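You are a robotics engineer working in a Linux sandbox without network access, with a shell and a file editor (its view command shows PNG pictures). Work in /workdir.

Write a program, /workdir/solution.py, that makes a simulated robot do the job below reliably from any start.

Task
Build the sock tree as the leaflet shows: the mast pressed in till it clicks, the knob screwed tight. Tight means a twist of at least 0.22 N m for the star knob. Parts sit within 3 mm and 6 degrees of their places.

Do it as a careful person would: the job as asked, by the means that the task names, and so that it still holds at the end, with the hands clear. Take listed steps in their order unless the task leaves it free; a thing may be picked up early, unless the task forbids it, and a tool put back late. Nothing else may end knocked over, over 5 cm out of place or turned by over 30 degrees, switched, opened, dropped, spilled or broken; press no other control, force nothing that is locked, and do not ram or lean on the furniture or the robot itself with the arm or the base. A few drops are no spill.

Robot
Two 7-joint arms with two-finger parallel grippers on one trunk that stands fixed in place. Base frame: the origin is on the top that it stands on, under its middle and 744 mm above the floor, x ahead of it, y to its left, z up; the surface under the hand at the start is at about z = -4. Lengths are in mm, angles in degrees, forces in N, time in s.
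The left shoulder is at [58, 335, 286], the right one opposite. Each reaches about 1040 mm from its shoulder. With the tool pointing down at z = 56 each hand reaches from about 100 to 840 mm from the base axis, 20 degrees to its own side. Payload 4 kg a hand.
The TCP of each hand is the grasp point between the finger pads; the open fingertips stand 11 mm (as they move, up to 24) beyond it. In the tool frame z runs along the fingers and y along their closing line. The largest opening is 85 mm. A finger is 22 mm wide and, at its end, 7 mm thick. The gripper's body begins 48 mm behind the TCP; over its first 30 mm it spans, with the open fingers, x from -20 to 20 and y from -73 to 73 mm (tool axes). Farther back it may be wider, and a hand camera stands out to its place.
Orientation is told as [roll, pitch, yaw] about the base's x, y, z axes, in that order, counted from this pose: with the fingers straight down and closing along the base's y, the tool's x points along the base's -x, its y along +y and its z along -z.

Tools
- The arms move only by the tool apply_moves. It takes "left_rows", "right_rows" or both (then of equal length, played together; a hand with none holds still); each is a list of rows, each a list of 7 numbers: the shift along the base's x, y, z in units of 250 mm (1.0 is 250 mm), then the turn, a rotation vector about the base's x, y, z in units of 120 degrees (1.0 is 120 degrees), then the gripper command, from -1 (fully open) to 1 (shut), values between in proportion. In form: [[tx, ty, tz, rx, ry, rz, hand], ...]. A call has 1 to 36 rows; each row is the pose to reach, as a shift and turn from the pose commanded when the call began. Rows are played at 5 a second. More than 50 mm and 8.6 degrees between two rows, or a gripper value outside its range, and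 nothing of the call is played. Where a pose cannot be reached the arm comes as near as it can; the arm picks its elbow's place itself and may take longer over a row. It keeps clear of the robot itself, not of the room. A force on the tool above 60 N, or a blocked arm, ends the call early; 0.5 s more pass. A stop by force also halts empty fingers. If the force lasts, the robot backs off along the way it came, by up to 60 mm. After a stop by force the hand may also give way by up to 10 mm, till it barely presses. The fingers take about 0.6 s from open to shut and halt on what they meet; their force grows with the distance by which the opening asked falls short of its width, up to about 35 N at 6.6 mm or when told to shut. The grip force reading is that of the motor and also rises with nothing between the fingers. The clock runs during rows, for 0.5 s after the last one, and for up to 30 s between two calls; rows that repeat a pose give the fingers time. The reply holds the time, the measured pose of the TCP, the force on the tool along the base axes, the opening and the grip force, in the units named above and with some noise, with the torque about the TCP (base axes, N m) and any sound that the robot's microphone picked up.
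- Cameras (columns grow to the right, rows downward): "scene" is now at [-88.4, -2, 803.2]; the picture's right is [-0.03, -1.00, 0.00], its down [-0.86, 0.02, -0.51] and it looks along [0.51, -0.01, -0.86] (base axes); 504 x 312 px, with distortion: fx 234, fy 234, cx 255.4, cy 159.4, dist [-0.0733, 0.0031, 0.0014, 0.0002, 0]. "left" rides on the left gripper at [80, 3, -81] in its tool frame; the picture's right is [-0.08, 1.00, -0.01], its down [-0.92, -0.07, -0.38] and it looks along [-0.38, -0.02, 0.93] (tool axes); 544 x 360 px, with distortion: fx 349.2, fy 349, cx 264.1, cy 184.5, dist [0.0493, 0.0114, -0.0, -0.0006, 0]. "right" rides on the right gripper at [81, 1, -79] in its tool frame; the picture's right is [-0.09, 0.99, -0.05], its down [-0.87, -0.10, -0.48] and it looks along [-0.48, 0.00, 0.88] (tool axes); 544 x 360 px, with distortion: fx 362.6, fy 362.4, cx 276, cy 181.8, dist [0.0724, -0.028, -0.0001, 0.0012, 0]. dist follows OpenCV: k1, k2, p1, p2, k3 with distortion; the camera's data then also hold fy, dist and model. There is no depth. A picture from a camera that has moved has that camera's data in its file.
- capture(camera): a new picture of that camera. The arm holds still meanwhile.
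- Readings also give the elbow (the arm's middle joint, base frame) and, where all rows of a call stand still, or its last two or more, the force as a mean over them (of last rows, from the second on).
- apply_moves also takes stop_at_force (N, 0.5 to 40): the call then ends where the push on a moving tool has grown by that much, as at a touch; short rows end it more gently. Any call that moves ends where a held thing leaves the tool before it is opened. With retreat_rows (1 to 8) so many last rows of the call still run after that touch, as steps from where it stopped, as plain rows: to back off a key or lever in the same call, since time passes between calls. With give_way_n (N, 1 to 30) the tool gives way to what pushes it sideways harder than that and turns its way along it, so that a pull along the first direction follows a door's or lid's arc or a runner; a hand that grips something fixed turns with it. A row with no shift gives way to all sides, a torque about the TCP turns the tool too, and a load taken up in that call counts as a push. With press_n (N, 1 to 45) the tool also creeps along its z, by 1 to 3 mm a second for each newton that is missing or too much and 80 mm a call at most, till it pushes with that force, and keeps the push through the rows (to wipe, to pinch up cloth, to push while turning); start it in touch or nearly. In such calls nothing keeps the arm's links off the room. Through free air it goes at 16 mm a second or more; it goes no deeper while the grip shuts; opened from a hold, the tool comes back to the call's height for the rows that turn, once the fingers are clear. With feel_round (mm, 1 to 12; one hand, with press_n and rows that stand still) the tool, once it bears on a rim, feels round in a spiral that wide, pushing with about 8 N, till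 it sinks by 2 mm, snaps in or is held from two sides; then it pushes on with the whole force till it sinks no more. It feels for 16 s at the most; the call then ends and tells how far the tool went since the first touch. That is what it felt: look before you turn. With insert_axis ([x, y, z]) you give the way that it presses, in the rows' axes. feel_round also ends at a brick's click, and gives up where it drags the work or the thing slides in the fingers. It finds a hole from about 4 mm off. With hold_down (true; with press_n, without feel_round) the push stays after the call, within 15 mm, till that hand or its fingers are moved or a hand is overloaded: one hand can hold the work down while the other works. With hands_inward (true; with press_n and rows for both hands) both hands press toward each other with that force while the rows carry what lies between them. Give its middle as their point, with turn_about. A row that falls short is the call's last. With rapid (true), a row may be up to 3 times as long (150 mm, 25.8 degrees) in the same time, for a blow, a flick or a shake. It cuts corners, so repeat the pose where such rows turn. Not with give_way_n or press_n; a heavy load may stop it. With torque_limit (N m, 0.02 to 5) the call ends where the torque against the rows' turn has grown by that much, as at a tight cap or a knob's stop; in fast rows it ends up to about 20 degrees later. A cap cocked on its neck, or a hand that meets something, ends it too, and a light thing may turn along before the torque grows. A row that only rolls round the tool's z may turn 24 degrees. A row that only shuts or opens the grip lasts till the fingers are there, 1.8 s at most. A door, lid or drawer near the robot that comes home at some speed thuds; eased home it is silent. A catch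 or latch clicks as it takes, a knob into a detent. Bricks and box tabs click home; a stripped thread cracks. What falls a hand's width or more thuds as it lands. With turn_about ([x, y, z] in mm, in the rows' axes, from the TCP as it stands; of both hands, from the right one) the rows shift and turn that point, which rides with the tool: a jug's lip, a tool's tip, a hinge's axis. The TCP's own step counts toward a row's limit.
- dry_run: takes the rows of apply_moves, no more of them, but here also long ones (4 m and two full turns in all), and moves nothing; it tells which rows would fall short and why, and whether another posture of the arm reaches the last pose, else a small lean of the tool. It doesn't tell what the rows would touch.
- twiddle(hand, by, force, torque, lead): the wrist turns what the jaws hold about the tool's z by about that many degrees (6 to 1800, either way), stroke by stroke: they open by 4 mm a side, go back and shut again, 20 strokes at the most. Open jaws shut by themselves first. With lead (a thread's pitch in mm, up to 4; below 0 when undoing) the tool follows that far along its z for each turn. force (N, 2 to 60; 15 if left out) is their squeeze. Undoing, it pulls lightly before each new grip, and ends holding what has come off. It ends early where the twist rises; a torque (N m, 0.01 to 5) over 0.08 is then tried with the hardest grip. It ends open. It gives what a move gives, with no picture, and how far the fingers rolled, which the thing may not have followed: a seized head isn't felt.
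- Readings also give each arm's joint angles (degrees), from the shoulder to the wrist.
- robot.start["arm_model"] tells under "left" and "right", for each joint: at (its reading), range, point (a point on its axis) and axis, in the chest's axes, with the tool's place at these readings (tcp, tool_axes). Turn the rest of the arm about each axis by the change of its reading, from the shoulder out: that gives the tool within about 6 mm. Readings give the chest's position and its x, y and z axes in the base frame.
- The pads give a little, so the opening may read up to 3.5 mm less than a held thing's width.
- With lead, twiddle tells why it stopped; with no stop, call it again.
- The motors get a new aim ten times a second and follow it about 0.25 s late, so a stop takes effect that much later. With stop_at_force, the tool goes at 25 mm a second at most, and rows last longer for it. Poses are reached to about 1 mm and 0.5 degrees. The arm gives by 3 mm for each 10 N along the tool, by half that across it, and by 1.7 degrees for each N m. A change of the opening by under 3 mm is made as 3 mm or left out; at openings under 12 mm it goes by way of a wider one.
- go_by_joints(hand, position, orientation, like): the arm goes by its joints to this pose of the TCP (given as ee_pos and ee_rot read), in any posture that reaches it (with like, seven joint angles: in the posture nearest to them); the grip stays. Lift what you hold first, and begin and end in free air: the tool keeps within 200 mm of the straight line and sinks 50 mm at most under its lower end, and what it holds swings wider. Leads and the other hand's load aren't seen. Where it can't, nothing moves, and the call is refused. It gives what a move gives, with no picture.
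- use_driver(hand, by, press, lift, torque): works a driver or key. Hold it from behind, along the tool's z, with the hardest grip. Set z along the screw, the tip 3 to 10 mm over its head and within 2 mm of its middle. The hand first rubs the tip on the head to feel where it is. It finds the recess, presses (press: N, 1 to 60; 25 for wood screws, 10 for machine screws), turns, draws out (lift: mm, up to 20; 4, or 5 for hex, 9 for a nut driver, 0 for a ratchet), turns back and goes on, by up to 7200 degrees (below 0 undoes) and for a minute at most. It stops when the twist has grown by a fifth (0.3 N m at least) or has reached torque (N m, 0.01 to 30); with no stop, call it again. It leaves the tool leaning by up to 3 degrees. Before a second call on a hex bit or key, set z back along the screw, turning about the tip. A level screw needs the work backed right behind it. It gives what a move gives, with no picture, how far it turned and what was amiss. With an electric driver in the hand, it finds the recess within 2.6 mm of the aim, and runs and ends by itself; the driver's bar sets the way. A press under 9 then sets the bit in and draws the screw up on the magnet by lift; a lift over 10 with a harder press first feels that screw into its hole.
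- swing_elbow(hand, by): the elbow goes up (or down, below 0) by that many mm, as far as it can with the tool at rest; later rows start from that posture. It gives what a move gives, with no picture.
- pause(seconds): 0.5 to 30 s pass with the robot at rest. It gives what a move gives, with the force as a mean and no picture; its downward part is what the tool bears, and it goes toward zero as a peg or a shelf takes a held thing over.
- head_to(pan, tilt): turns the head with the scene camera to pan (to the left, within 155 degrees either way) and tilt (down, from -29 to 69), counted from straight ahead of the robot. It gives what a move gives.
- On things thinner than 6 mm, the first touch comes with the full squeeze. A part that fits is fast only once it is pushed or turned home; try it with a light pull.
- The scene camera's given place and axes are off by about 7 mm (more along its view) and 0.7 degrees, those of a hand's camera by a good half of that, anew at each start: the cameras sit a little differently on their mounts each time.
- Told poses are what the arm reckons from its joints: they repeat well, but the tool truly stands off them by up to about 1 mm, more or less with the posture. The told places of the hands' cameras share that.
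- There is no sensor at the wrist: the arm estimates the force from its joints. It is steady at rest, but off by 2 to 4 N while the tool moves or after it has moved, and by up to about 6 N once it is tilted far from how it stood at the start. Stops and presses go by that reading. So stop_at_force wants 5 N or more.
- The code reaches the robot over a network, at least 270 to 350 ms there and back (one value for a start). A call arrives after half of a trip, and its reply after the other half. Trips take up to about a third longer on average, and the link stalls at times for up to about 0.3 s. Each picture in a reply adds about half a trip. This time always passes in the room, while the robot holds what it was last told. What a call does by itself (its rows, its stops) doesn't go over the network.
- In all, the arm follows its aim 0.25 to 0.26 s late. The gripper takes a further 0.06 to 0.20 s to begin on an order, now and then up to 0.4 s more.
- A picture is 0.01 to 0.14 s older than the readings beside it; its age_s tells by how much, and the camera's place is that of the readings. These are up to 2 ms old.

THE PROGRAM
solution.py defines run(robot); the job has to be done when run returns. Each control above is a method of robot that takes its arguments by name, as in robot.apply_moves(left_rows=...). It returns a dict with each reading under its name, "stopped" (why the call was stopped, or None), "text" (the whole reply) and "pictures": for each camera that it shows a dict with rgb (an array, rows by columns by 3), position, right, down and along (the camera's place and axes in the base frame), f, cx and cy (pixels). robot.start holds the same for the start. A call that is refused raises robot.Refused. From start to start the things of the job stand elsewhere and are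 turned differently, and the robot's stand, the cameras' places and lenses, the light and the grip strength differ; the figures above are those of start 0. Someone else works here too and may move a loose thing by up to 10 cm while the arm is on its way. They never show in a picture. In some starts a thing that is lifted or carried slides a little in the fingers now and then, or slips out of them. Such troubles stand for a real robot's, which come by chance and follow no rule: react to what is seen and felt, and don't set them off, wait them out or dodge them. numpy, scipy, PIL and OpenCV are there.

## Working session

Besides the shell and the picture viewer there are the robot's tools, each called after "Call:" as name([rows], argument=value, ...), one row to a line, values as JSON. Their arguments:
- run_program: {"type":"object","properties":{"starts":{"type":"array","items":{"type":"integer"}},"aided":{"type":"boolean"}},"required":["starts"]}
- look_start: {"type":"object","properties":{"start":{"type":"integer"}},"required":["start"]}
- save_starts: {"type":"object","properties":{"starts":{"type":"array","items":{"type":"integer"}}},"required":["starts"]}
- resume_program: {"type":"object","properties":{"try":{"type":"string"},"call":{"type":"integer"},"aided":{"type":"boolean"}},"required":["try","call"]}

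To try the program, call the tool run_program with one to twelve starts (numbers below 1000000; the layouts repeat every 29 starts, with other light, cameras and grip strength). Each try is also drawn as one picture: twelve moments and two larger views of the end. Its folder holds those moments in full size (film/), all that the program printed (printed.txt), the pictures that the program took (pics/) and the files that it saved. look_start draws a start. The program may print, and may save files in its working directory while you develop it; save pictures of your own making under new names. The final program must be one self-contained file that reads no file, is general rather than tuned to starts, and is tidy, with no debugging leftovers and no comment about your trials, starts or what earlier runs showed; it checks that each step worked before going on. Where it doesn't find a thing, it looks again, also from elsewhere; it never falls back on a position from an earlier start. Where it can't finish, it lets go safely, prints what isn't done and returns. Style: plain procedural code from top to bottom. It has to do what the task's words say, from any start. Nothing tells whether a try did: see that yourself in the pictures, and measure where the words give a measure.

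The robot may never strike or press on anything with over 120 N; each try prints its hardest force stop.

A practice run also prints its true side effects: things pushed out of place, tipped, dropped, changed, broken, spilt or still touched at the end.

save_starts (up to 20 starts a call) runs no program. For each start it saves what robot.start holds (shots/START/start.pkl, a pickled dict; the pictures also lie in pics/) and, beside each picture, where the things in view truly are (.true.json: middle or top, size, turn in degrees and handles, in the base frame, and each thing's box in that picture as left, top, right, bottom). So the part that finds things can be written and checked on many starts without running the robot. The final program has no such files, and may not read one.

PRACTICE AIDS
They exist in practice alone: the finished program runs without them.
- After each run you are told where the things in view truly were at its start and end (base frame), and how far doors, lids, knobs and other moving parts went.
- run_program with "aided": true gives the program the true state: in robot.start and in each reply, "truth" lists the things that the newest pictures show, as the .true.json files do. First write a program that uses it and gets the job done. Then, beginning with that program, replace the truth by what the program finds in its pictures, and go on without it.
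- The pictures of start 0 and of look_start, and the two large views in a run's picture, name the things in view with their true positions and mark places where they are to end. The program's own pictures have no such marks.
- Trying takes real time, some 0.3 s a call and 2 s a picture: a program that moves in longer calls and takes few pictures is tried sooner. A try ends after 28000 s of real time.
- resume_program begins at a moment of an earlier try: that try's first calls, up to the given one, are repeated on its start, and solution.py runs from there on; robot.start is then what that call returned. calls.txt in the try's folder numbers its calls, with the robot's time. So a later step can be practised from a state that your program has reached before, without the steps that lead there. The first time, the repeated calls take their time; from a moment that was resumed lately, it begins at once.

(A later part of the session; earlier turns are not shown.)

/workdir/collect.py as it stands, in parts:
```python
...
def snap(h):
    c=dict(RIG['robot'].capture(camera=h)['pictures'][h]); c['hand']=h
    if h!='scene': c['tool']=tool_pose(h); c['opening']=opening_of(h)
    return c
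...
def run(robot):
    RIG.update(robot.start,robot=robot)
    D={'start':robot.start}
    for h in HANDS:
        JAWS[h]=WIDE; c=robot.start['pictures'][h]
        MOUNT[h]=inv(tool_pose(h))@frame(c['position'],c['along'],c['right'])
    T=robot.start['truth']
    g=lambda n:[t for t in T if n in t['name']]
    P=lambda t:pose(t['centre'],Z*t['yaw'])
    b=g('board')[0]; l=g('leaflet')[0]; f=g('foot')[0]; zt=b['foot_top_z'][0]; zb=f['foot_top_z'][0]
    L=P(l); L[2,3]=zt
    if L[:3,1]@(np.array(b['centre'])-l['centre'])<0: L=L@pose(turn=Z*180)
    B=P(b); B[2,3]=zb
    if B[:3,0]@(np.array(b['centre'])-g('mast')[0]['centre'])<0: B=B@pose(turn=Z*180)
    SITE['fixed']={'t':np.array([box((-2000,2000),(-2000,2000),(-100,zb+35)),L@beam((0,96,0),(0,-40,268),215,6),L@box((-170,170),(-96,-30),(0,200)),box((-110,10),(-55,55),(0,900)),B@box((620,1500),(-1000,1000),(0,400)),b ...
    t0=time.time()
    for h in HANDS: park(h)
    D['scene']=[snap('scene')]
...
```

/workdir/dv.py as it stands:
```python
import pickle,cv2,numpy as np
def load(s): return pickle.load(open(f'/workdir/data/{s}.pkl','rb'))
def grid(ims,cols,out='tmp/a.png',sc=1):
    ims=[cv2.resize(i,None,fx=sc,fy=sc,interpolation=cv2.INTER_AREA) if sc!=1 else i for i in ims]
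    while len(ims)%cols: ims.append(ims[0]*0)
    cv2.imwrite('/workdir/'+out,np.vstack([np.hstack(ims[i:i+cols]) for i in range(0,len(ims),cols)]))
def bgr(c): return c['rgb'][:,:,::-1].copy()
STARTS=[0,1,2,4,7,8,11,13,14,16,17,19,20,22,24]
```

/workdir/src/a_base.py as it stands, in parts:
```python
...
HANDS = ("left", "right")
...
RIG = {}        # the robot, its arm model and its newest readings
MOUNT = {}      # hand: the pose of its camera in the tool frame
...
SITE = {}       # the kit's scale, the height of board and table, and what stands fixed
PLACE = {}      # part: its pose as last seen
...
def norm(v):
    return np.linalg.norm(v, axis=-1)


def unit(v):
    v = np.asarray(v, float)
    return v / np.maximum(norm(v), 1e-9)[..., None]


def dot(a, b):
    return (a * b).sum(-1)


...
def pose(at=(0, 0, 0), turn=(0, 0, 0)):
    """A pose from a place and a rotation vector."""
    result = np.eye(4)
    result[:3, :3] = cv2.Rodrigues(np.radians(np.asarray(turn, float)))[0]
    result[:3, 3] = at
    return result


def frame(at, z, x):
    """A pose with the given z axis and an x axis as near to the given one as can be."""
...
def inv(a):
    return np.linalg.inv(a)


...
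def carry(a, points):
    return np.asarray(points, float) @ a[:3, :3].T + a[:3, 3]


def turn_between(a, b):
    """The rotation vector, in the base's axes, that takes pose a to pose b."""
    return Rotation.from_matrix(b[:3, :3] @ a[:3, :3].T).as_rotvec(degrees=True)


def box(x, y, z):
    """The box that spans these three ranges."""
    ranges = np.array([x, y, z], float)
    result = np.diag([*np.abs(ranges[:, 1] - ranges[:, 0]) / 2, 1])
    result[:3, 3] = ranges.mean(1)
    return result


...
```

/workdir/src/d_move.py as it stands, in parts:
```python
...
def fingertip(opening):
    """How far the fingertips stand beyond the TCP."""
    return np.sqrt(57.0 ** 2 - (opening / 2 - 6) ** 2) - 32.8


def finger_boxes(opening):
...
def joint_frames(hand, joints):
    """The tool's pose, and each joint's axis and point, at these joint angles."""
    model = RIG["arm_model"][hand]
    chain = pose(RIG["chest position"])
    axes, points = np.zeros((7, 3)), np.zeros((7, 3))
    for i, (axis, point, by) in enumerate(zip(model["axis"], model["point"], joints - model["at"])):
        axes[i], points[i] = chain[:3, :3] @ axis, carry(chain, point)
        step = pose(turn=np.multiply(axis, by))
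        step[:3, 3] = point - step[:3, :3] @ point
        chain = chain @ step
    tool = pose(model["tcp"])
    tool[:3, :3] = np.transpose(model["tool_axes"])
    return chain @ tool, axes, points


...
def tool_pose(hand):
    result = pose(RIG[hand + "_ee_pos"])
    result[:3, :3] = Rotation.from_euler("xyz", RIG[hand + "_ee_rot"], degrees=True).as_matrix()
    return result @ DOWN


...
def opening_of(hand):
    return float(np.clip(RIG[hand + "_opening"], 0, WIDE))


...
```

View /workdir/tmp/a.png

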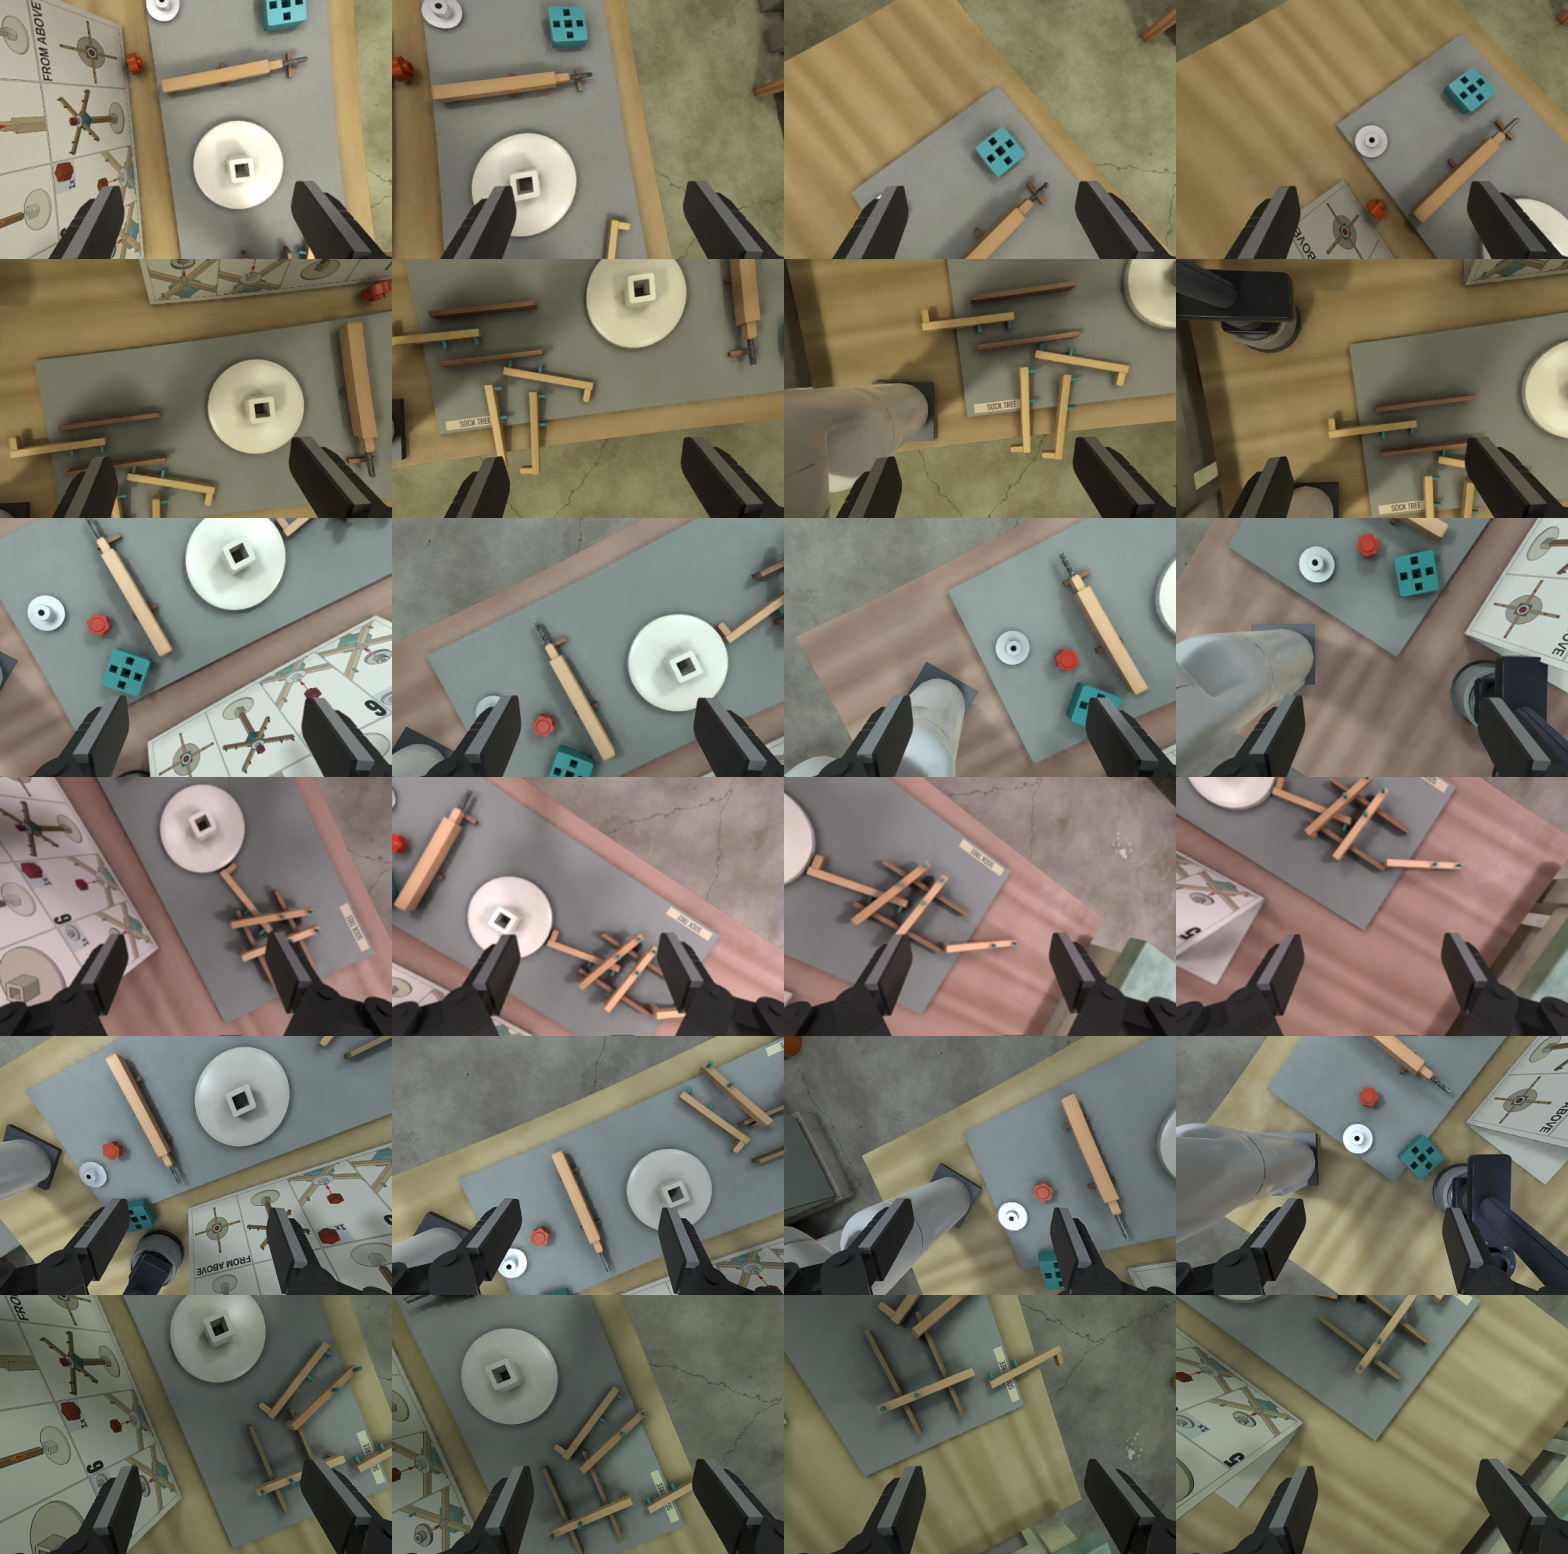

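```bash
cd /workdir; sed -i '/ConvexHull/d' src/a_base.py
cat > src/b_shapes.py <<'E'
# ---------------------------------------------------------------- the kit's shapes, at scale 1

def ring(radius, count=24, x=0.0):
    turns = np.arange(count) * 2 * np.pi / count
    return np.array([x + radius * np.cos(turns), radius * np.sin(turns)]).T


def oblong(half_x, half_y, x=0.0, y=0.0, cut=0.0):
    corners = []
    for a, b in ((1, 1), (-1, 1), (-1, -1), (1, -1)):
        pair = [(a * half_x, b * (half_y - cut)), (a * (half_x - cut), b * half_y)][::a * b]
        corners += pair if cut else pair[:1]
    return np.array(corners) + (x, y)


def square(half, **more):
    return oblong(half, half, **more)


#KIT
ARMS = ("arm 1", "arm 2", "arm 3", "arm 4")
SHAPES = {}


def kind(name):
    return name.split()[0]


def make_shape(pieces, scale=1.0, spacing=3.0):
    """Boxes, bounding planes and points along the edges of a thing made of upright prisms."""
    boxes, solids, edges = [], [], []
    for number, (colour, outline, low, high) in enumerate(pieces):
        low, high = low * scale, high * scale
        corners = np.c_[outline * scale, np.zeros(len(outline))]
        following = np.roll(corners, -1, 0)
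        walls = unit(np.cross(following - corners, Z))
        lines = []
        for a, b, wall, before in zip(corners, following, walls, np.roll(walls, 1, 0)):
            if colour == "hole":
                face = Z if high > low else -Z
                lines.append((a + high * Z, b + high * Z, face, -face, -wall))
            else:
                lines += [(a + high * Z, b + high * Z, wall, Z, wall + Z),
                          (a + low * Z, b + low * Z, wall, -Z, wall - Z),
                          (a + low * Z, a + high * Z, wall, before, wall + before)]
        for a, b, face, other_face, outward in lines:
            count = max(1, int(norm(b - a) / spacing + 0.4))
            edges += [(a + (b - a) * (k + 0.5) / count, unit(b - a), face, other_face, outward, number, colour)
                      for k in range(count)]
        if colour != "hole":
            solids.append(np.vstack([np.c_[walls, -dot(walls, corners)], [0, 0, 1, -high], [0, 0, -1, low]]))
            boxes.append(box(*np.array([corners.min(0), corners.max(0)]).T[:2], (low, high)))
    names = ("points", "tangents", "faces", "other faces", "outward", "piece", "colour")
    return dict(zip(names, map(np.array, zip(*edges))), boxes=np.array(boxes), solids=solids)


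def shape(name):
    key = kind(name), SITE["scale"]
    if key not in SHAPES:
        SHAPES[key] = make_shape(KIT[kind(name)], SITE["scale"])
    return SHAPES[key]


E
cat > kit0.py <<'E'
def kit(d):
  return {
    "foot": [("white", ring(75, 72), 0, d['fh']), ("white", square(d['fs'], cut=2), d['fh'], d['ft']), ("hole", square(d['fo']), 10, d['ft'])],
    "mast": [("wood", square(d['mw']), 0, d['ml']), ("wood", square(d['mt']), d['ml'], d['mtl']), ("steel", ring(d['ms'], 12), d['mtl'], d['msl'])],
    "hub": [("teal", square(d['hw'], cut=d['hc']), 0, d['hh']), ("hole", square(d['h0']), 0, d['hh'])] + [("hole", square(d['h1'], x=x*d['hr'], y=y*d['hr']), 0, d['hh']) for x,y in((1,0),(0,1),(-1,0),(0,-1))],
    "arm": [("wood", oblong(d['al'], d['aw'], x=d['al']-d['a0']), 0, d['ah']), ("wood", square(d['lw']), -d['ll'], 0), ("teal", ring(d['pr'], 10, d['p1']), d['ah'], d['pt']), ("teal", ring(d['pr'], 10, d['p2']), d['ah'], d['pt'])],
    "disc": [("white", ring(d['dr'], 48), 0, d['dh']), ("white", ring(d['db']), d['dh'], d['dt']), ("hole", ring(d['do'], 16), 0, d['dt'])],
    "knob": [("red", ring(d['kr'] + d['ka'] * np.cos(np.arange(36) * np.pi / 3), 36), 0, d['kh']),("hole",ring(d['kc']),0,d['kt'])],
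  }
DIM=dict(fh=10,fs=18,ft=45,fo=10.5,mw=10,ml=172,mt=6,mtl=194,ms=3.5,msl=232,hw=29,hc=2.5,hh=24,h0=6.4,h1=5.4,hr=19,al=71,aw=6,a0=6,ah=12,lw=5,ll=20.1,pr=3,p1=80,p2=126,pt=25,dr=27,dh=5,db=12,dt=18,do=4.5,kr=16,ka=1,kh=20.1,kc=11,kt=21)
KIT=kit(DIM)
E
cat > src/c_see.py <<'E'
# ---------------------------------------------------------------- pictures

def make_view(picture, camera):
    """A picture with its lens, the camera's pose and the boxes of the hand that may be in its way."""
    view = dict(picture, camera=camera, own=np.zeros((0, 4, 4)))
    view["eye"] = frame(picture["position"], picture["along"], picture["right"])
    if camera in HANDS:
        view["tool"], view["opening"] = tool_pose(camera), opening_of(camera)
        view["own"] = view["tool"] @ finger_boxes(view["opening"])
    return develop(view)


def develop(view):
    """Brings a view in line with what is known of its camera's place and colour cast."""
    gain = SITE["gain"].get(view["camera"], np.full(3, 1 / 128))
    view["image"] = cv2.GaussianBlur((view["rgb"] * gain).astype(np.float32), (0, 0), 0.7)
    if view["camera"] in HANDS:
        view["eye"] = view["tool"] @ MOUNT[view["camera"]]
    return view


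def snap(camera):
    return make_view(RIG["robot"].capture(camera=camera)["pictures"][camera], camera)


def distort(view, x, y):
    k1, k2, p1, p2, k3 = view["dist"]
    r2 = np.minimum(x * x + y * y, 3.0)
    radial = 1 + r2 * (k1 + r2 * (k2 + r2 * k3))
    return np.stack([x * radial + 2 * p1 * x * y + p2 * (r2 + 2 * x * x),
                     y * radial + 2 * p2 * x * y + p1 * (r2 + 2 * y * y)], -1)


def project(view, points, eye=None):
    eye = view["eye"] if eye is None else eye
    local = (points - eye[:3, 3]) @ eye[:3, :3]
    flat = np.clip(local[..., :2] / np.maximum(local[..., 2:], 1e-3), -4, 4)
    return distort(view, flat[..., 0], flat[..., 1]) * (view["f"], view["fy"]) + (view["cx"], view["cy"])


def rays(view, pixels):
    wanted = (np.asarray(pixels, float) - (view["cx"], view["cy"])) / (view["f"], view["fy"])
    flat = wanted
    for _ in range(12):
        flat = flat + wanted - distort(view, flat[..., 0], flat[..., 1])
    return unit(np.concatenate([flat, np.ones_like(flat[..., :1])], -1) @ view["eye"][:3, :3].T)


def at_height(view, pixels, height):
    eye, way = view["eye"][:3, 3], rays(view, pixels)
    return eye + way * (height - eye[2]) / np.minimum(way[..., 2:], -1e-3)


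def sample(image, pixels):
    """The picture's values between its pixels."""
    flat = pixels.reshape(-1, 2).astype(np.float32)
    padded = np.zeros((len(flat) // 1024 + 1, 1024, 2), np.float32)
    padded.reshape(-1, 2)[:len(flat)] = flat
    values = cv2.remap(image, padded, None, cv2.INTER_LINEAR, borderMode=cv2.BORDER_REPLICATE)
    return values.reshape(-1, *image.shape[2:])[:len(flat)].reshape(pixels.shape[:-1] + image.shape[2:])


def in_picture(view, pixels, margin=3):
    return ((pixels > margin) & (pixels < np.array(view["rgb"].shape[1::-1]) - 1 - margin)).all(-1)


def behind(points, eye, solids):
    """Which points are hidden from the eye by convex solids, each given by its planes."""
    if not len(solids) or not len(points):
        return np.zeros(len(points), bool)
    planes = np.concatenate(solids)
    firsts = np.cumsum([0] + [len(solid) for solid in solids[:-1]])
    near = points @ planes[:, :3].T + planes[:, 3] + 0.1 * norm(planes[:, :3])
    far = planes[:, :3] @ eye + planes[:, 3]
    crossing = near / (near - far + 1e-12)
    enters = np.maximum.reduceat(np.where(near > far, crossing, 0), firsts, 1)
    leaves = np.minimum.reduceat(np.where(near > far, 1, crossing), firsts, 1)
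    return (np.maximum(enters, 0) < np.minimum(leaves, 1)).any(1)


def box_solids(boxes, grow=1.0):
    sides = inv(boxes)[:, :3]
    planes = np.concatenate([sides, -sides], 1)
    planes[..., 3] -= 1 + grow * norm(planes[..., :3])
    return list(planes)


def in_sight(view, points, blockers=(), grow=2.0):
    solids = box_solids(view["own"], grow) + list(blockers)
    return in_picture(view, project(view, points)) & ~behind(points, view["eye"][:3, 3], solids)


def likeness(rgb, colour):
    """From 0 to 1, how well values fit a colour. The board's grey is (1, 1, 1)."""
    red, green, blue = np.moveaxis(np.log(np.maximum(rgb, 0) + 0.06), -1, 0)
    if colour == "teal":
        measure = ((green + blue) / 2 - red - 0.05) / 0.25
    elif colour == "red":
        measure = (red - green - np.maximum(green - blue, 0) - 0.35) / 0.25
    elif colour == "wood":
        measure = (red - blue - 0.1) / 0.2
    elif colour == "white":
        measure = (0.4 - np.abs(red - blue) - np.abs(red - green) / 2) / 0.15
    else:
        measure = np.ones_like(red)
    return np.clip(measure, 0, 1)


# ---------------------------------------------------------------- fitting shapes to pictures

def visible_edges(form, at, view, blockers=()):
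    """The edge points that the view shows: their numbers, pixels, outward normals, and which are outline."""
    eye = carry(inv(at), view["eye"][:3, 3])
    toward = unit(eye - form["points"])
    one, two = dot(toward, form["faces"]), dot(toward, form["other faces"])
    outline = (np.maximum(one, two) > 0) & (np.minimum(one, two) <= 0)
    outline &= (form["colour"] != "hole") | (one > 0.3)
    crease = (np.minimum(one, two) > 0.25) & (dot(form["faces"], form["other faces"]) < 0.5)
    index = np.nonzero(outline | crease)[0]
    index = index[in_sight(view, carry(at, form["points"][index]), blockers)]
    lifted = form["points"][index] + 0.15 * form["outward"][index] * (form["colour"][index] != "hole")[:, None]
    index = index[~behind(lifted, eye, form["solids"])]
    points = form["points"][index]
    pixels = project(view, carry(at, points))
    tangents = project(view, carry(at, points + form["tangents"][index])) - pixels
    normals = unit(tangents[:, ::-1] * (1, -1))
    outward = project(view, carry(at, points + form["outward"][index])) - pixels
    return index, pixels, normals * np.where(dot(normals, outward) < 0, -1, 1)[:, None], outline[index]


def contrast(change, level):
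    """The strength of a change of colour; a change of hue counts for more than a shadow's."""
    relative = change / (level + 0.15)
    shade = relative.mean(-1)
    return np.sqrt(shade ** 2 + 4 * ((relative - shade[..., None]) ** 2).sum(-1))


def match_edges(form, at, view, reach, blockers=()):
    """Looks for each visible edge point along its normal, up to reach pixels either way."""
    index, pixels, normals, outline = visible_edges(form, at, view, blockers)
    steps = np.arange(-np.ceil(reach) - 3, np.ceil(reach) + 3.1, 0.5)
    lines = pixels[:, None] + normals[:, None] * steps[:, None]
    sideways = (normals[:, ::-1] * (1.2, -1.2))[:, None]
    strips = sample(view["image"], np.array([lines - sideways, lines, lines + sideways]))
    profile = strips.mean(0)
    level = profile.mean(1, keepdims=True)
    strength = contrast(profile[:, 7:-3] - profile[:, 3:-7], level) / 2
    skew = contrast(strips[2, :, 6:-6] - strips[0, :, 6:-6], level) / 2.4
    before, peak, after = strength[:, :-2], strength[:, 1:-1], strength[:, 2:]
    inner, outer, steps = profile[:, 2:-10], profile[:, 10:-2], steps[6:-6]
    worth = np.clip((peak - 1.5 * skew) / (peak + 0.015), 0, 1) * (peak >= before) * (peak > after)
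    for colour in set(form["colour"][index]):
        these = form["colour"][index] == colour
        if colour == "hole":
            worth[these] *= inner[these].sum(-1) > outer[these].sum(-1)
        else:
            worth[these] *= 0.15 + 0.85 * likeness(inner[these], colour)
            if colour in ("teal", "red", "wood"):
                worth[these & outline] *= 1 - 0.3 * likeness(outer[these & outline], colour)
    best = np.arange(len(index)), (worth * np.exp(-0.5 * (steps / reach) ** 2)).argmax(1)
    bend = np.minimum(before[best] + after[best] - 2 * peak[best], -1e-9)
    offset = steps[best[1]] + np.clip(0.25 * (before[best] - after[best]) / bend, -0.5, 0.5)
    return dict(view=view, index=index, points=form["points"][index], normals=normals, offset=offset,
                found=pixels + normals * offset[:, None], worth=worth[best], outline=outline)


def misses(match, at, eye=None):
    return dot(project(match["view"], carry(at, match["points"]), eye) - match["found"], match["normals"])


def settle(residuals, worth, start, spread, width):
    """Robust least squares. The unknowns are expected within their spread of zero."""
    x = np.array(start, float)
    for _ in range(3):
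        now = residuals(x)
        slope = np.array([residuals(x + 0.01 * step) - now for step in np.eye(len(x))]) / 0.01
        weighted = slope * worth / (1 + (now / width) ** 2) ** 2 / max(width, 1.0) ** 2
        x -= np.linalg.solve(weighted @ slope.T + np.diag(1 / np.square(spread)), weighted @ now + x / np.square(spread))
    return x


def support(matches):
    """From 0 to 1, how much of a shape's outline the pictures bear out."""
    hits = np.concatenate([(m["worth"] * np.exp(-0.5 * (m["offset"] / 1.2) ** 2))[m["outline"]] for m in matches])
    return hits.sum() / (len(hits) + 8)


def fit(form, at, views, reaches=(8, 5, 3, 2, 2), spread=(5, 5, 5, 5, 5, 5), blockers=(), pivot=None):
    """Moves a shape till its edges lie on the pictures'. Gives its pose and its support.

    The spread tells how far it may shift along, and turn about, the axes of the pivot
    (the base's axes through the shape's middle, if none is given).
    """
    pivot = pose(carry(at, form["points"].mean(0))) if pivot is None else pivot
    rest, x = inv(pivot) @ at, np.zeros(6)

    def moved(x):
        return pivot @ pose(x[:3], x[3:]) @ rest

    for reach in reaches:
        matches = [match_edges(form, moved(x), view, reach, blockers) for view in views]
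        worth = np.concatenate([m["worth"] * np.where(m["outline"], 1, 0.3) for m in matches])
        x = settle(lambda x: np.concatenate([misses(m, moved(x)) for m in matches]), worth, x, spread, 0.7 * reach)
    return moved(x), support([match_edges(form, moved(x), view, 2, blockers) for view in views])


def pad_shape(opening):
    tip = fingertip(opening)
    return make_shape([("pad", oblong(11, 3.5, y=side * (opening / 2 + 3.5)), tip - 37.5, tip) for side in (1, -1)], 1, 1.5)


def calibrate(views, foot):
    """Finds, from views of the foot, its pose, the kit's scale and how the hand cameras really sit."""
    form, told = shape("foot"), dict(MOUNT)
    spread = np.array([20, 20, 20, 0.02, 0.02, 20, 10] + [1.5, 1.5, 1.5, 0.15, 0.15, 0.15] * 2)
    x = np.zeros(len(spread))

    def state(x):
        at = foot @ pose(x[:3], x[3:6]) @ np.diag([1 + x[6] / 100] * 3 + [1])
        return at, {hand: told[hand] @ pose(x[k:k + 3], x[k + 3:k + 6]) for hand, k in zip(HANDS, (7, 13))}

    def residuals(x):
        at, mounts = state(x)
        return np.concatenate([misses(m, at, m["view"]["tool"] @ mounts[m["view"]["camera"]]) for m in matches])

    for reach in (14, 10, 6, 4, 2, 2):
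        at, mounts = state(x)
        matches = [match_edges(form, at, dict(view, eye=view["tool"] @ mounts[view["camera"]]), reach) for view in views]
        x = settle(residuals, np.concatenate([m["worth"] for m in matches]), x, spread, 0.7 * reach)
    MOUNT.update(state(x)[1])
    SITE["scale"] *= 1 + x[6] / 100
    return foot @ pose(x[:3], x[3:6]), support(matches)


E
cat >> dv.py <<'E'
import glob,time
def source(parts='abcd'):
    s=''.join(open(f).read() for f in sorted(glob.glob('/workdir/src/*.py')) if f.split('/')[-1][0] in parts)
    return s.replace('#KIT\n',open('/workdir/kit0.py').read())
exec(compile(source('abcdefgh'),'solution','exec'))
def mkview(c):
    h=c['hand']; v=dict(c,camera=h,own=np.zeros((0,4,4)),eye=frame(c['position'],c['along'],c['right']))
    if h!='scene':
        v['tool']=v['eye']@inv(TOLD[h]); v['own']=v['tool']@finger_boxes(c['opening'])
    return develop(v)
def tru(D,n): return [t for t in D['start']['truth'] if n in t['name']]
TOLD={}
def setup(s):
    D=load(s); RIG.update(D['start']); SITE.clear(); PLACE.clear(); SITE.update(gain={},scale=1.0,fixed={})
    for h in HANDS:
        M=[inv(c['tool'])@frame(c['position'],c['along'],c['right']) for c in D['foot']+D['close'] if c['hand']==h]
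        c=D['start']['pictures'][h]; TOLD[h]=MOUNT[h]=inv(tool_pose(h))@frame(c['position'],c['along'],c['right']); D['M'+h]=M
    return D
def draw(v,items,sc=1,crop=None,blockers=()):
    im=bgr(v); im=cv2.convertScaleAbs(im,alpha=min(2,130/np.median(im))); im=cv2.resize(im,None,fx=sc,fy=sc,interpolation=cv2.INTER_CUBIC); allp=[]
    for form,at in items:
        i,px,n,o=visible_edges(form,at,v,blockers); allp.append(px)
        for p,oo in zip(px,o):
            q=tuple(np.round(((p+.5)*sc-.5)*16).astype(int)); cv2.circle(im,q,12 if sc>1 else 4,(255,0,255) if oo else (0,200,0),-1,cv2.LINE_AA,4)
    if crop:
        p=np.concatenate(allp); c=(p.min(0)+p.max(0))/2*sc if len(p) else (0,0)
        im=cv2.getRectSubPix(im,crop,(float(int(c[0]))+.5,float(int(c[1]))+.5))
    return im
def calib(D):
    f=tru(D,'foot')[0]; F=pose([*f['centre'][:2],f['foot_top_z'][0]],Z*f['yaw']); SITE['scale']=f['size'][0]/150
    V=[mkview(c) for c in D['foot']]
    for h in HANDS:
        px=[]
        for v in V:
            if v['camera']==h:
                P=carry(F,np.c_[ring(100,60),np.zeros(60)]); px.append(sample(v['rgb'].astype(np.float32),project(v,P[in_sight(v,P)])))
        SITE['gain'][h]=1/np.median(np.concatenate(px),0)
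    V=[develop(v) for v in V]
    F2,q=calibrate(V,F); V=[develop(v) for v in V]
    return F,F2,q,V
E
cat > tmp/t1.py <<'E'
from dv import *
np.set_printoptions(suppress=True,precision=1,linewidth=200)
ims=[]
for s in STARTS:
    D=setup(s); t=time.time(); F,F2,q,V=calib(D)
    dm=np.array([m[:3,3]-TOLD['left'][:3,3] for m in D['Mleft']])
    print(s,'%.2f'%q,(F2-F)[:3,3],turn_between(F,F2)[2:],'%.1f'%(SITE['scale']*150-tru(D,'foot')[0]['size'][0]),*[np.r_[(MOUNT[h]-TOLD[h])[:3,3],turn_between(TOLD[h],MOUNT[h])] for h in HANDS],dm.mean(0),dm.std(0),'%.1fs'%(time.time()-t))
    if s in(0,7,24): ims+=[draw(V[k],[(shape('foot'),F2)],2,(520,500)) for k in(0,3,5)]
grid(ims,3)
E
PYTHONPATH=. python3 tmp/t1.py
```

```text
Traceback (most recent call last):
  File "/workdir/tmp/t1.py", line 1, in <module>
    from dv import *
  File "/workdir/dv.py", line 1, in <module>
    import pickle,cv2,numpy as np
ModuleNotFoundError: No module named 'cv2'
```

View /workdir/tmp/a.png

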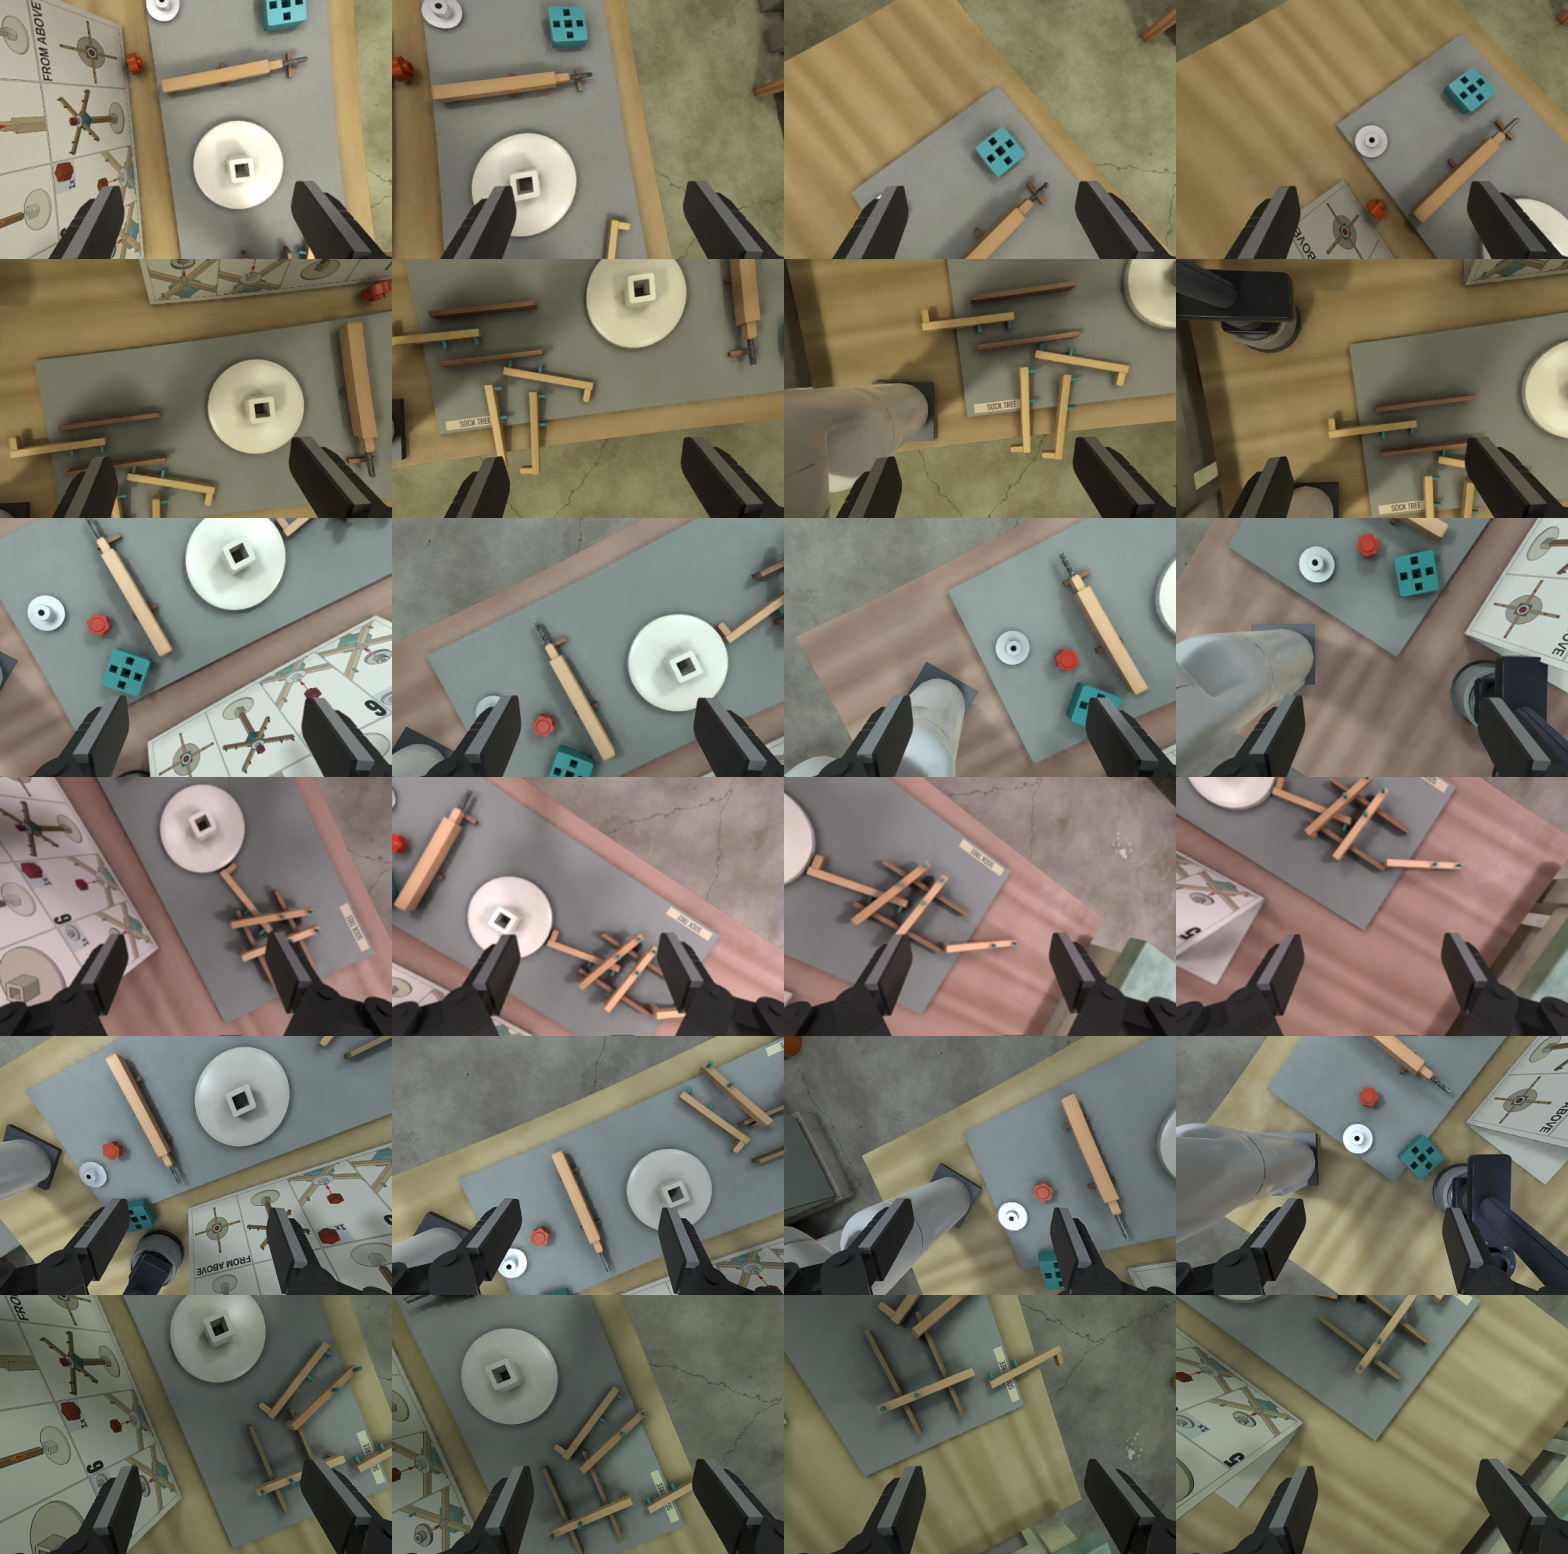

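```bash
cd /workdir; cat > py <<'E'
#!/bin/bash
cd /workdir; OMP_NUM_THREADS=1 OPENBLAS_NUM_THREADS=1 PYTHONPATH=/workdir:$PYTHONPATH exec python3 "$@"
E
chmod +x py; ./py tmp/t1.py
```

```text
0 0.65 [-0.5  0.3  0.5] [-0.6] 0.6 [ 2.1  1.6 -1.  -0.   0.  -0.1] [-0.2 -2.3  1.4 -0.   0.2  0.1] [ 0.3 -0.1 -0.2] [0.2 0.3 0.2] 0.6s
1 0.66 [-0.   0.5  1. ] [0.6] 0.1 [-2.   1.8  0.7 -0.2 -0.   0. ] [ 2.6 -0.1 -0.1 -0.2  0.3  0. ] [ 0.   0.2 -0.3] [0.2 0.3 0.2] 0.4s
2 0.64 [ 0.3 -1.1  1.8] [-0.] -1.2 [ 1.5  0.5 -7.3 -0.1 -0.1  0. ] [-6.3  0.4  6.  -0.1 -0.1 -0. ] [0.2 0.1 0.2] [0.2 0.3 0.2] 0.3s
4 0.61 [-0.5  0.3  0.8] [-0.1] -1.0 [-3.8 -1.   1.  -0.3  0.   0.2] [-0.3 -5.5 -1.5  0.2  0.3 -0. ] [-0.2  0.  -0.1] [0.3 0.4 0.2] 0.4s
7 0.71 [-0.4 -0.4  1.2] [-0.3] -0.5 [ 0.7 -1.6  0.  -0.1  0.2  0. ] [ 1.2 -3.2  0.7 -0.   0.1  0.1] [-0.2 -0.  -0. ] [0.1 0.3 0.3] 0.4s
8 0.69 [-0.   0.4  1. ] [-0.] -2.5 [ 1.5 -4.  -1.2  0.2 -0.1  0.1] [-2.2 -2.2  0.8 -0.   0.2 -0. ] [-0.   0.2 -0.4] [0.4 0.3 0.2] 0.4s
11 0.66 [-0.5  0.2  0.2] [0.9] 1.4 [-1.8  1.3  0.7  0.1 -0.  -0. ] [-2.6 -2.3 -2.6  0.1  0.2 -0.1] [0.2 0.4 0.1] [0.3 0.3 0.3] 0.4s
13 0.63 [ 0.9 -0.6  1.4] [-0.1] 0.5 [ 1.9 -2.6  4.2 -0.1  0.1  0.2] [-0.2 -1.7 -4.   0.2 -0.1  0.1] [0.  0.1 0.1] [0.2 0.2 0.3] 0.3s
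14 0.60 [-0.1 -0.5  0.7] [0.5] -0.8 [-1.3 -2.2  0.9  0.   0.4  0.2] [-1.5 -4.4 -2.1  0.2  0.1  0. ] [ 0.2 -0.1 -0. ] [0.2 0.3 0.2] 0.3s
16 0.60 [-0.2 -0.6 -0.1] [0.1] 1.7 [ 6.1 -1.7 -5.   0.   0.1 -0.1] [-2.6 -1.7  6.5 -0.2  0.2  0.1] [-0.3  0.  -0.1] [0.3 0.3 0.1] 0.3s
17 0.62 [-0.4 -0.  -0.7] [-0.3] -0.7 [-3.1 -2.4  8.3  0.   0.1 -0.1] [-0.4  3.7 -9.1 -0.  -0.2  0. ] [ 0.  -0.   0.2] [0.3 0.3 0.2] 0.3s
19 0.61 [-0.   0.1  0.3] [-0.6] 0.6 [-1.9  0.7  2.9  0.  -0.  -0.1] [ 1.9  0.2 -2.4 -0.3  0.3  0.3] [-0.   0.3 -0.4] [0.2 0.3 0.3] 0.3s
20 0.67 [-0.4 -0.2  1.7] [-0.1] -7.2 [-0.7  0.4 -1.3  0.1  0.3 -0.1] [-0.5 -0.1  0.8 -0.1  0.1  0.1] [ 0.4  0.2 -0. ] [0.3 0.2 0.2] 0.4s
22 0.65 [0.2 1.  0.9] [-1.1] -4.3 [ 2.  -2.1  1.2  0.2  0.1  0.1] [-0.2 -2.5 -0.1  0.   0.2  0.1] [-0.  -0.2 -0.2] [0.2 0.3 0.3] 0.4s
24 0.65 [-0.5  0.   2.2] [0.2] -4.9 [ 4.7  5.3 -1.9 -0.3  0.2  0.1] [-3.2 -4.4  3.5 -0.  -0.   0.2] [ 0.2 -0.4 -0.1] [0.4 0.4 0.1] 0.4s
```

View /workdir/tmp/a.png

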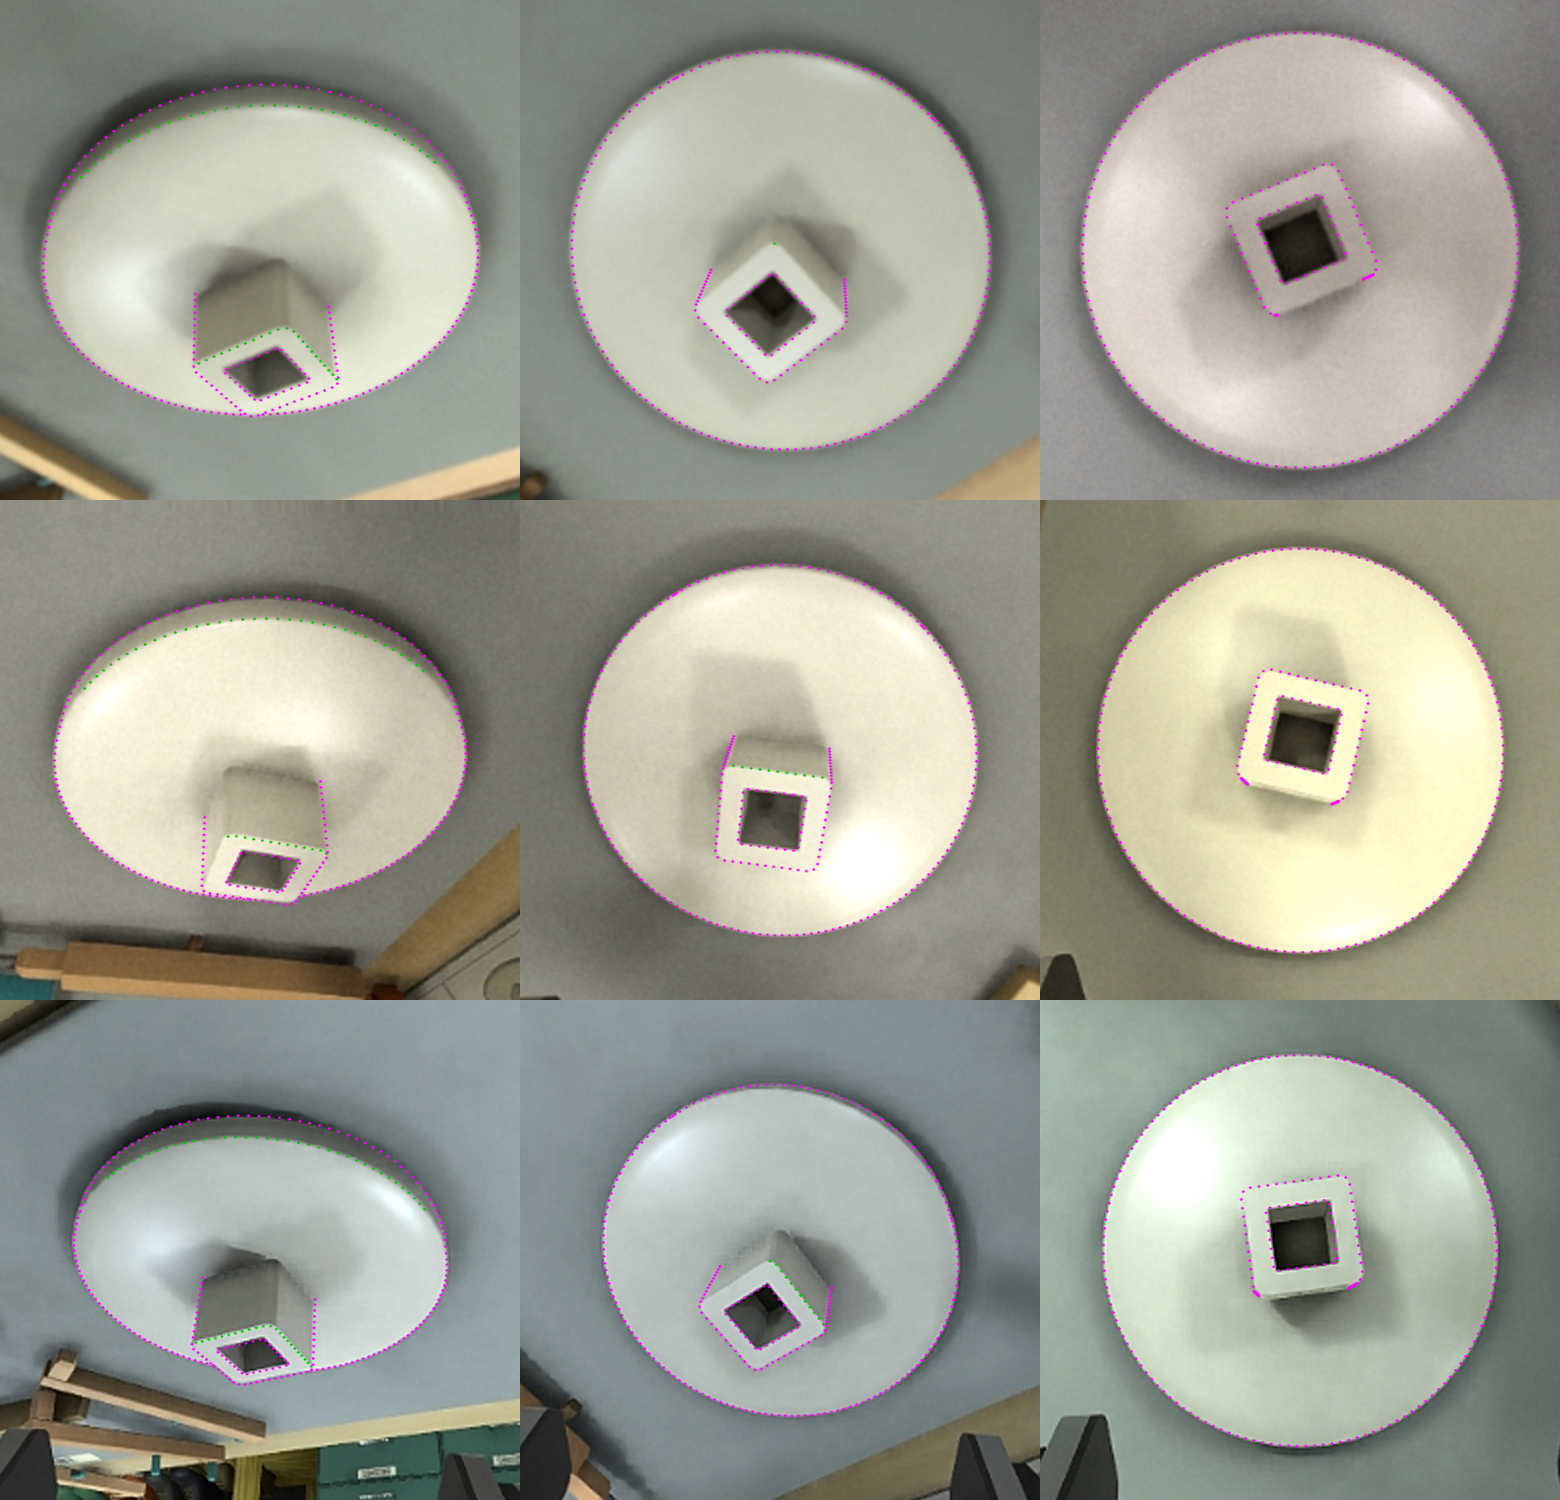

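```bash
cd /workdir; sed -i "s/V=\[mkview(c) for c in D\['foot'\]\]/V=[mkview(c) for c in D['foot']+D['survey']]/" dv.py
cat > tmp/t2.py <<'E'
from dv import *
np.set_printoptions(suppress=True,precision=1,linewidth=200)
ims=[];E=[]
for s in STARTS:
    D=setup(s); F,F2,q,V=calib(D); o=[]
    for h in HANDS:
        W=[dict(v,eye=MOUNT[h],own=np.zeros((0,4,4))) for v in V if v['camera']==h]
        at,qq=fit(pad_shape(85.2),np.eye(4),W,(10,6,4,2,2),(3,3,3,.01,.01,.01)); o+=[at[:3,3],'%.2f'%qq]; E.append(at[:3,3])
        if s in(0,20,24): ims.append(draw(W[3],[(pad_shape(85.2),at)],1.5)[300:])
    print(s,'%.2f'%q,(F2-F)[:3,3],'%.1f'%(SITE['scale']*150-tru(D,'foot')[0]['size'][0]),*o)
print(np.median(E,0),np.std(E,0))
grid(ims,2)
E
./py tmp/t2.py
```

```text
0 0.66 [-0.5  0.3  0.8] -1.0 [-0.9  0.  -0.1] 0.51 [-0.6  0.2  0.2] 0.53
1 0.66 [-0.   0.5  1.1] -0.7 [-0.4 -0.1  0.3] 0.60 [-0.4  0.1  0.3] 0.58
2 0.66 [ 0.2 -1.1  2.1] -1.6 [-1.5  0.2  0.6] 0.55 [-0.9 -0.4  0.2] 0.58
4 0.63 [-0.5  0.4  0.8] -1.2 [-0.3 -0.1  0.1] 0.53 [-0.2 -0.5  0.1] 0.53
7 0.72 [-0.4 -0.4  1.3] -1.1 [-0.3  0.3  0.1] 0.58 [-0.7  0.   0.4] 0.57
8 0.69 [-0.   0.4  0.7] -1.0 [-0.8 -0.1  0.3] 0.55 [-0.5  0.7 -0. ] 0.55
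11 0.66 [-0.5  0.2  0.6] -1.1 [-1.  -0.3 -0.3] 0.55 [ 0.2 -0.2  0.1] 0.55
13 0.63 [ 0.8 -0.5  1.6] -0.4 [-0.6  0.2 -0.5] 0.51 [-1.2  0.3 -1. ] 0.57
14 0.61 [-0.1 -0.6  0.6] -0.6 [-0.6  0.2  0.2] 0.53 [-0.3  0.1 -0.1] 0.48
16 0.61 [-0.3 -0.6  0.5] -0.5 [-0.3 -0.3  0.5] 0.57 [ 0.6 -0.3 -0.3] 0.57
17 0.66 [-0.4 -0.  -0.5] -1.1 [-0.5  0.7  0.8] 0.59 [-0.4  0.2  0.7] 0.56
19 0.63 [-0.1  0.1  0.5] -0.7 [-0.1 -0.3  0.6] 0.56 [-0.8  0.3  0.8] 0.55
20 0.67 [-0.4 -0.2  0.7] -1.2 [-0.5 -0.4  1.4] 0.57 [-0.9  0.   1. ] 0.48
22 0.66 [0.2 1.  0.5] -1.2 [0.  0.7 0.5] 0.58 [-0.1  0.3  0.6] 0.50
24 0.68 [-0.4 -0.   1.4] -1.1 [-1.   0.3  0.3] 0.56 [-1.3  0.7  0.6] 0.53
[-0.5  0.1  0.3] [0.4 0.3 0.5]
```

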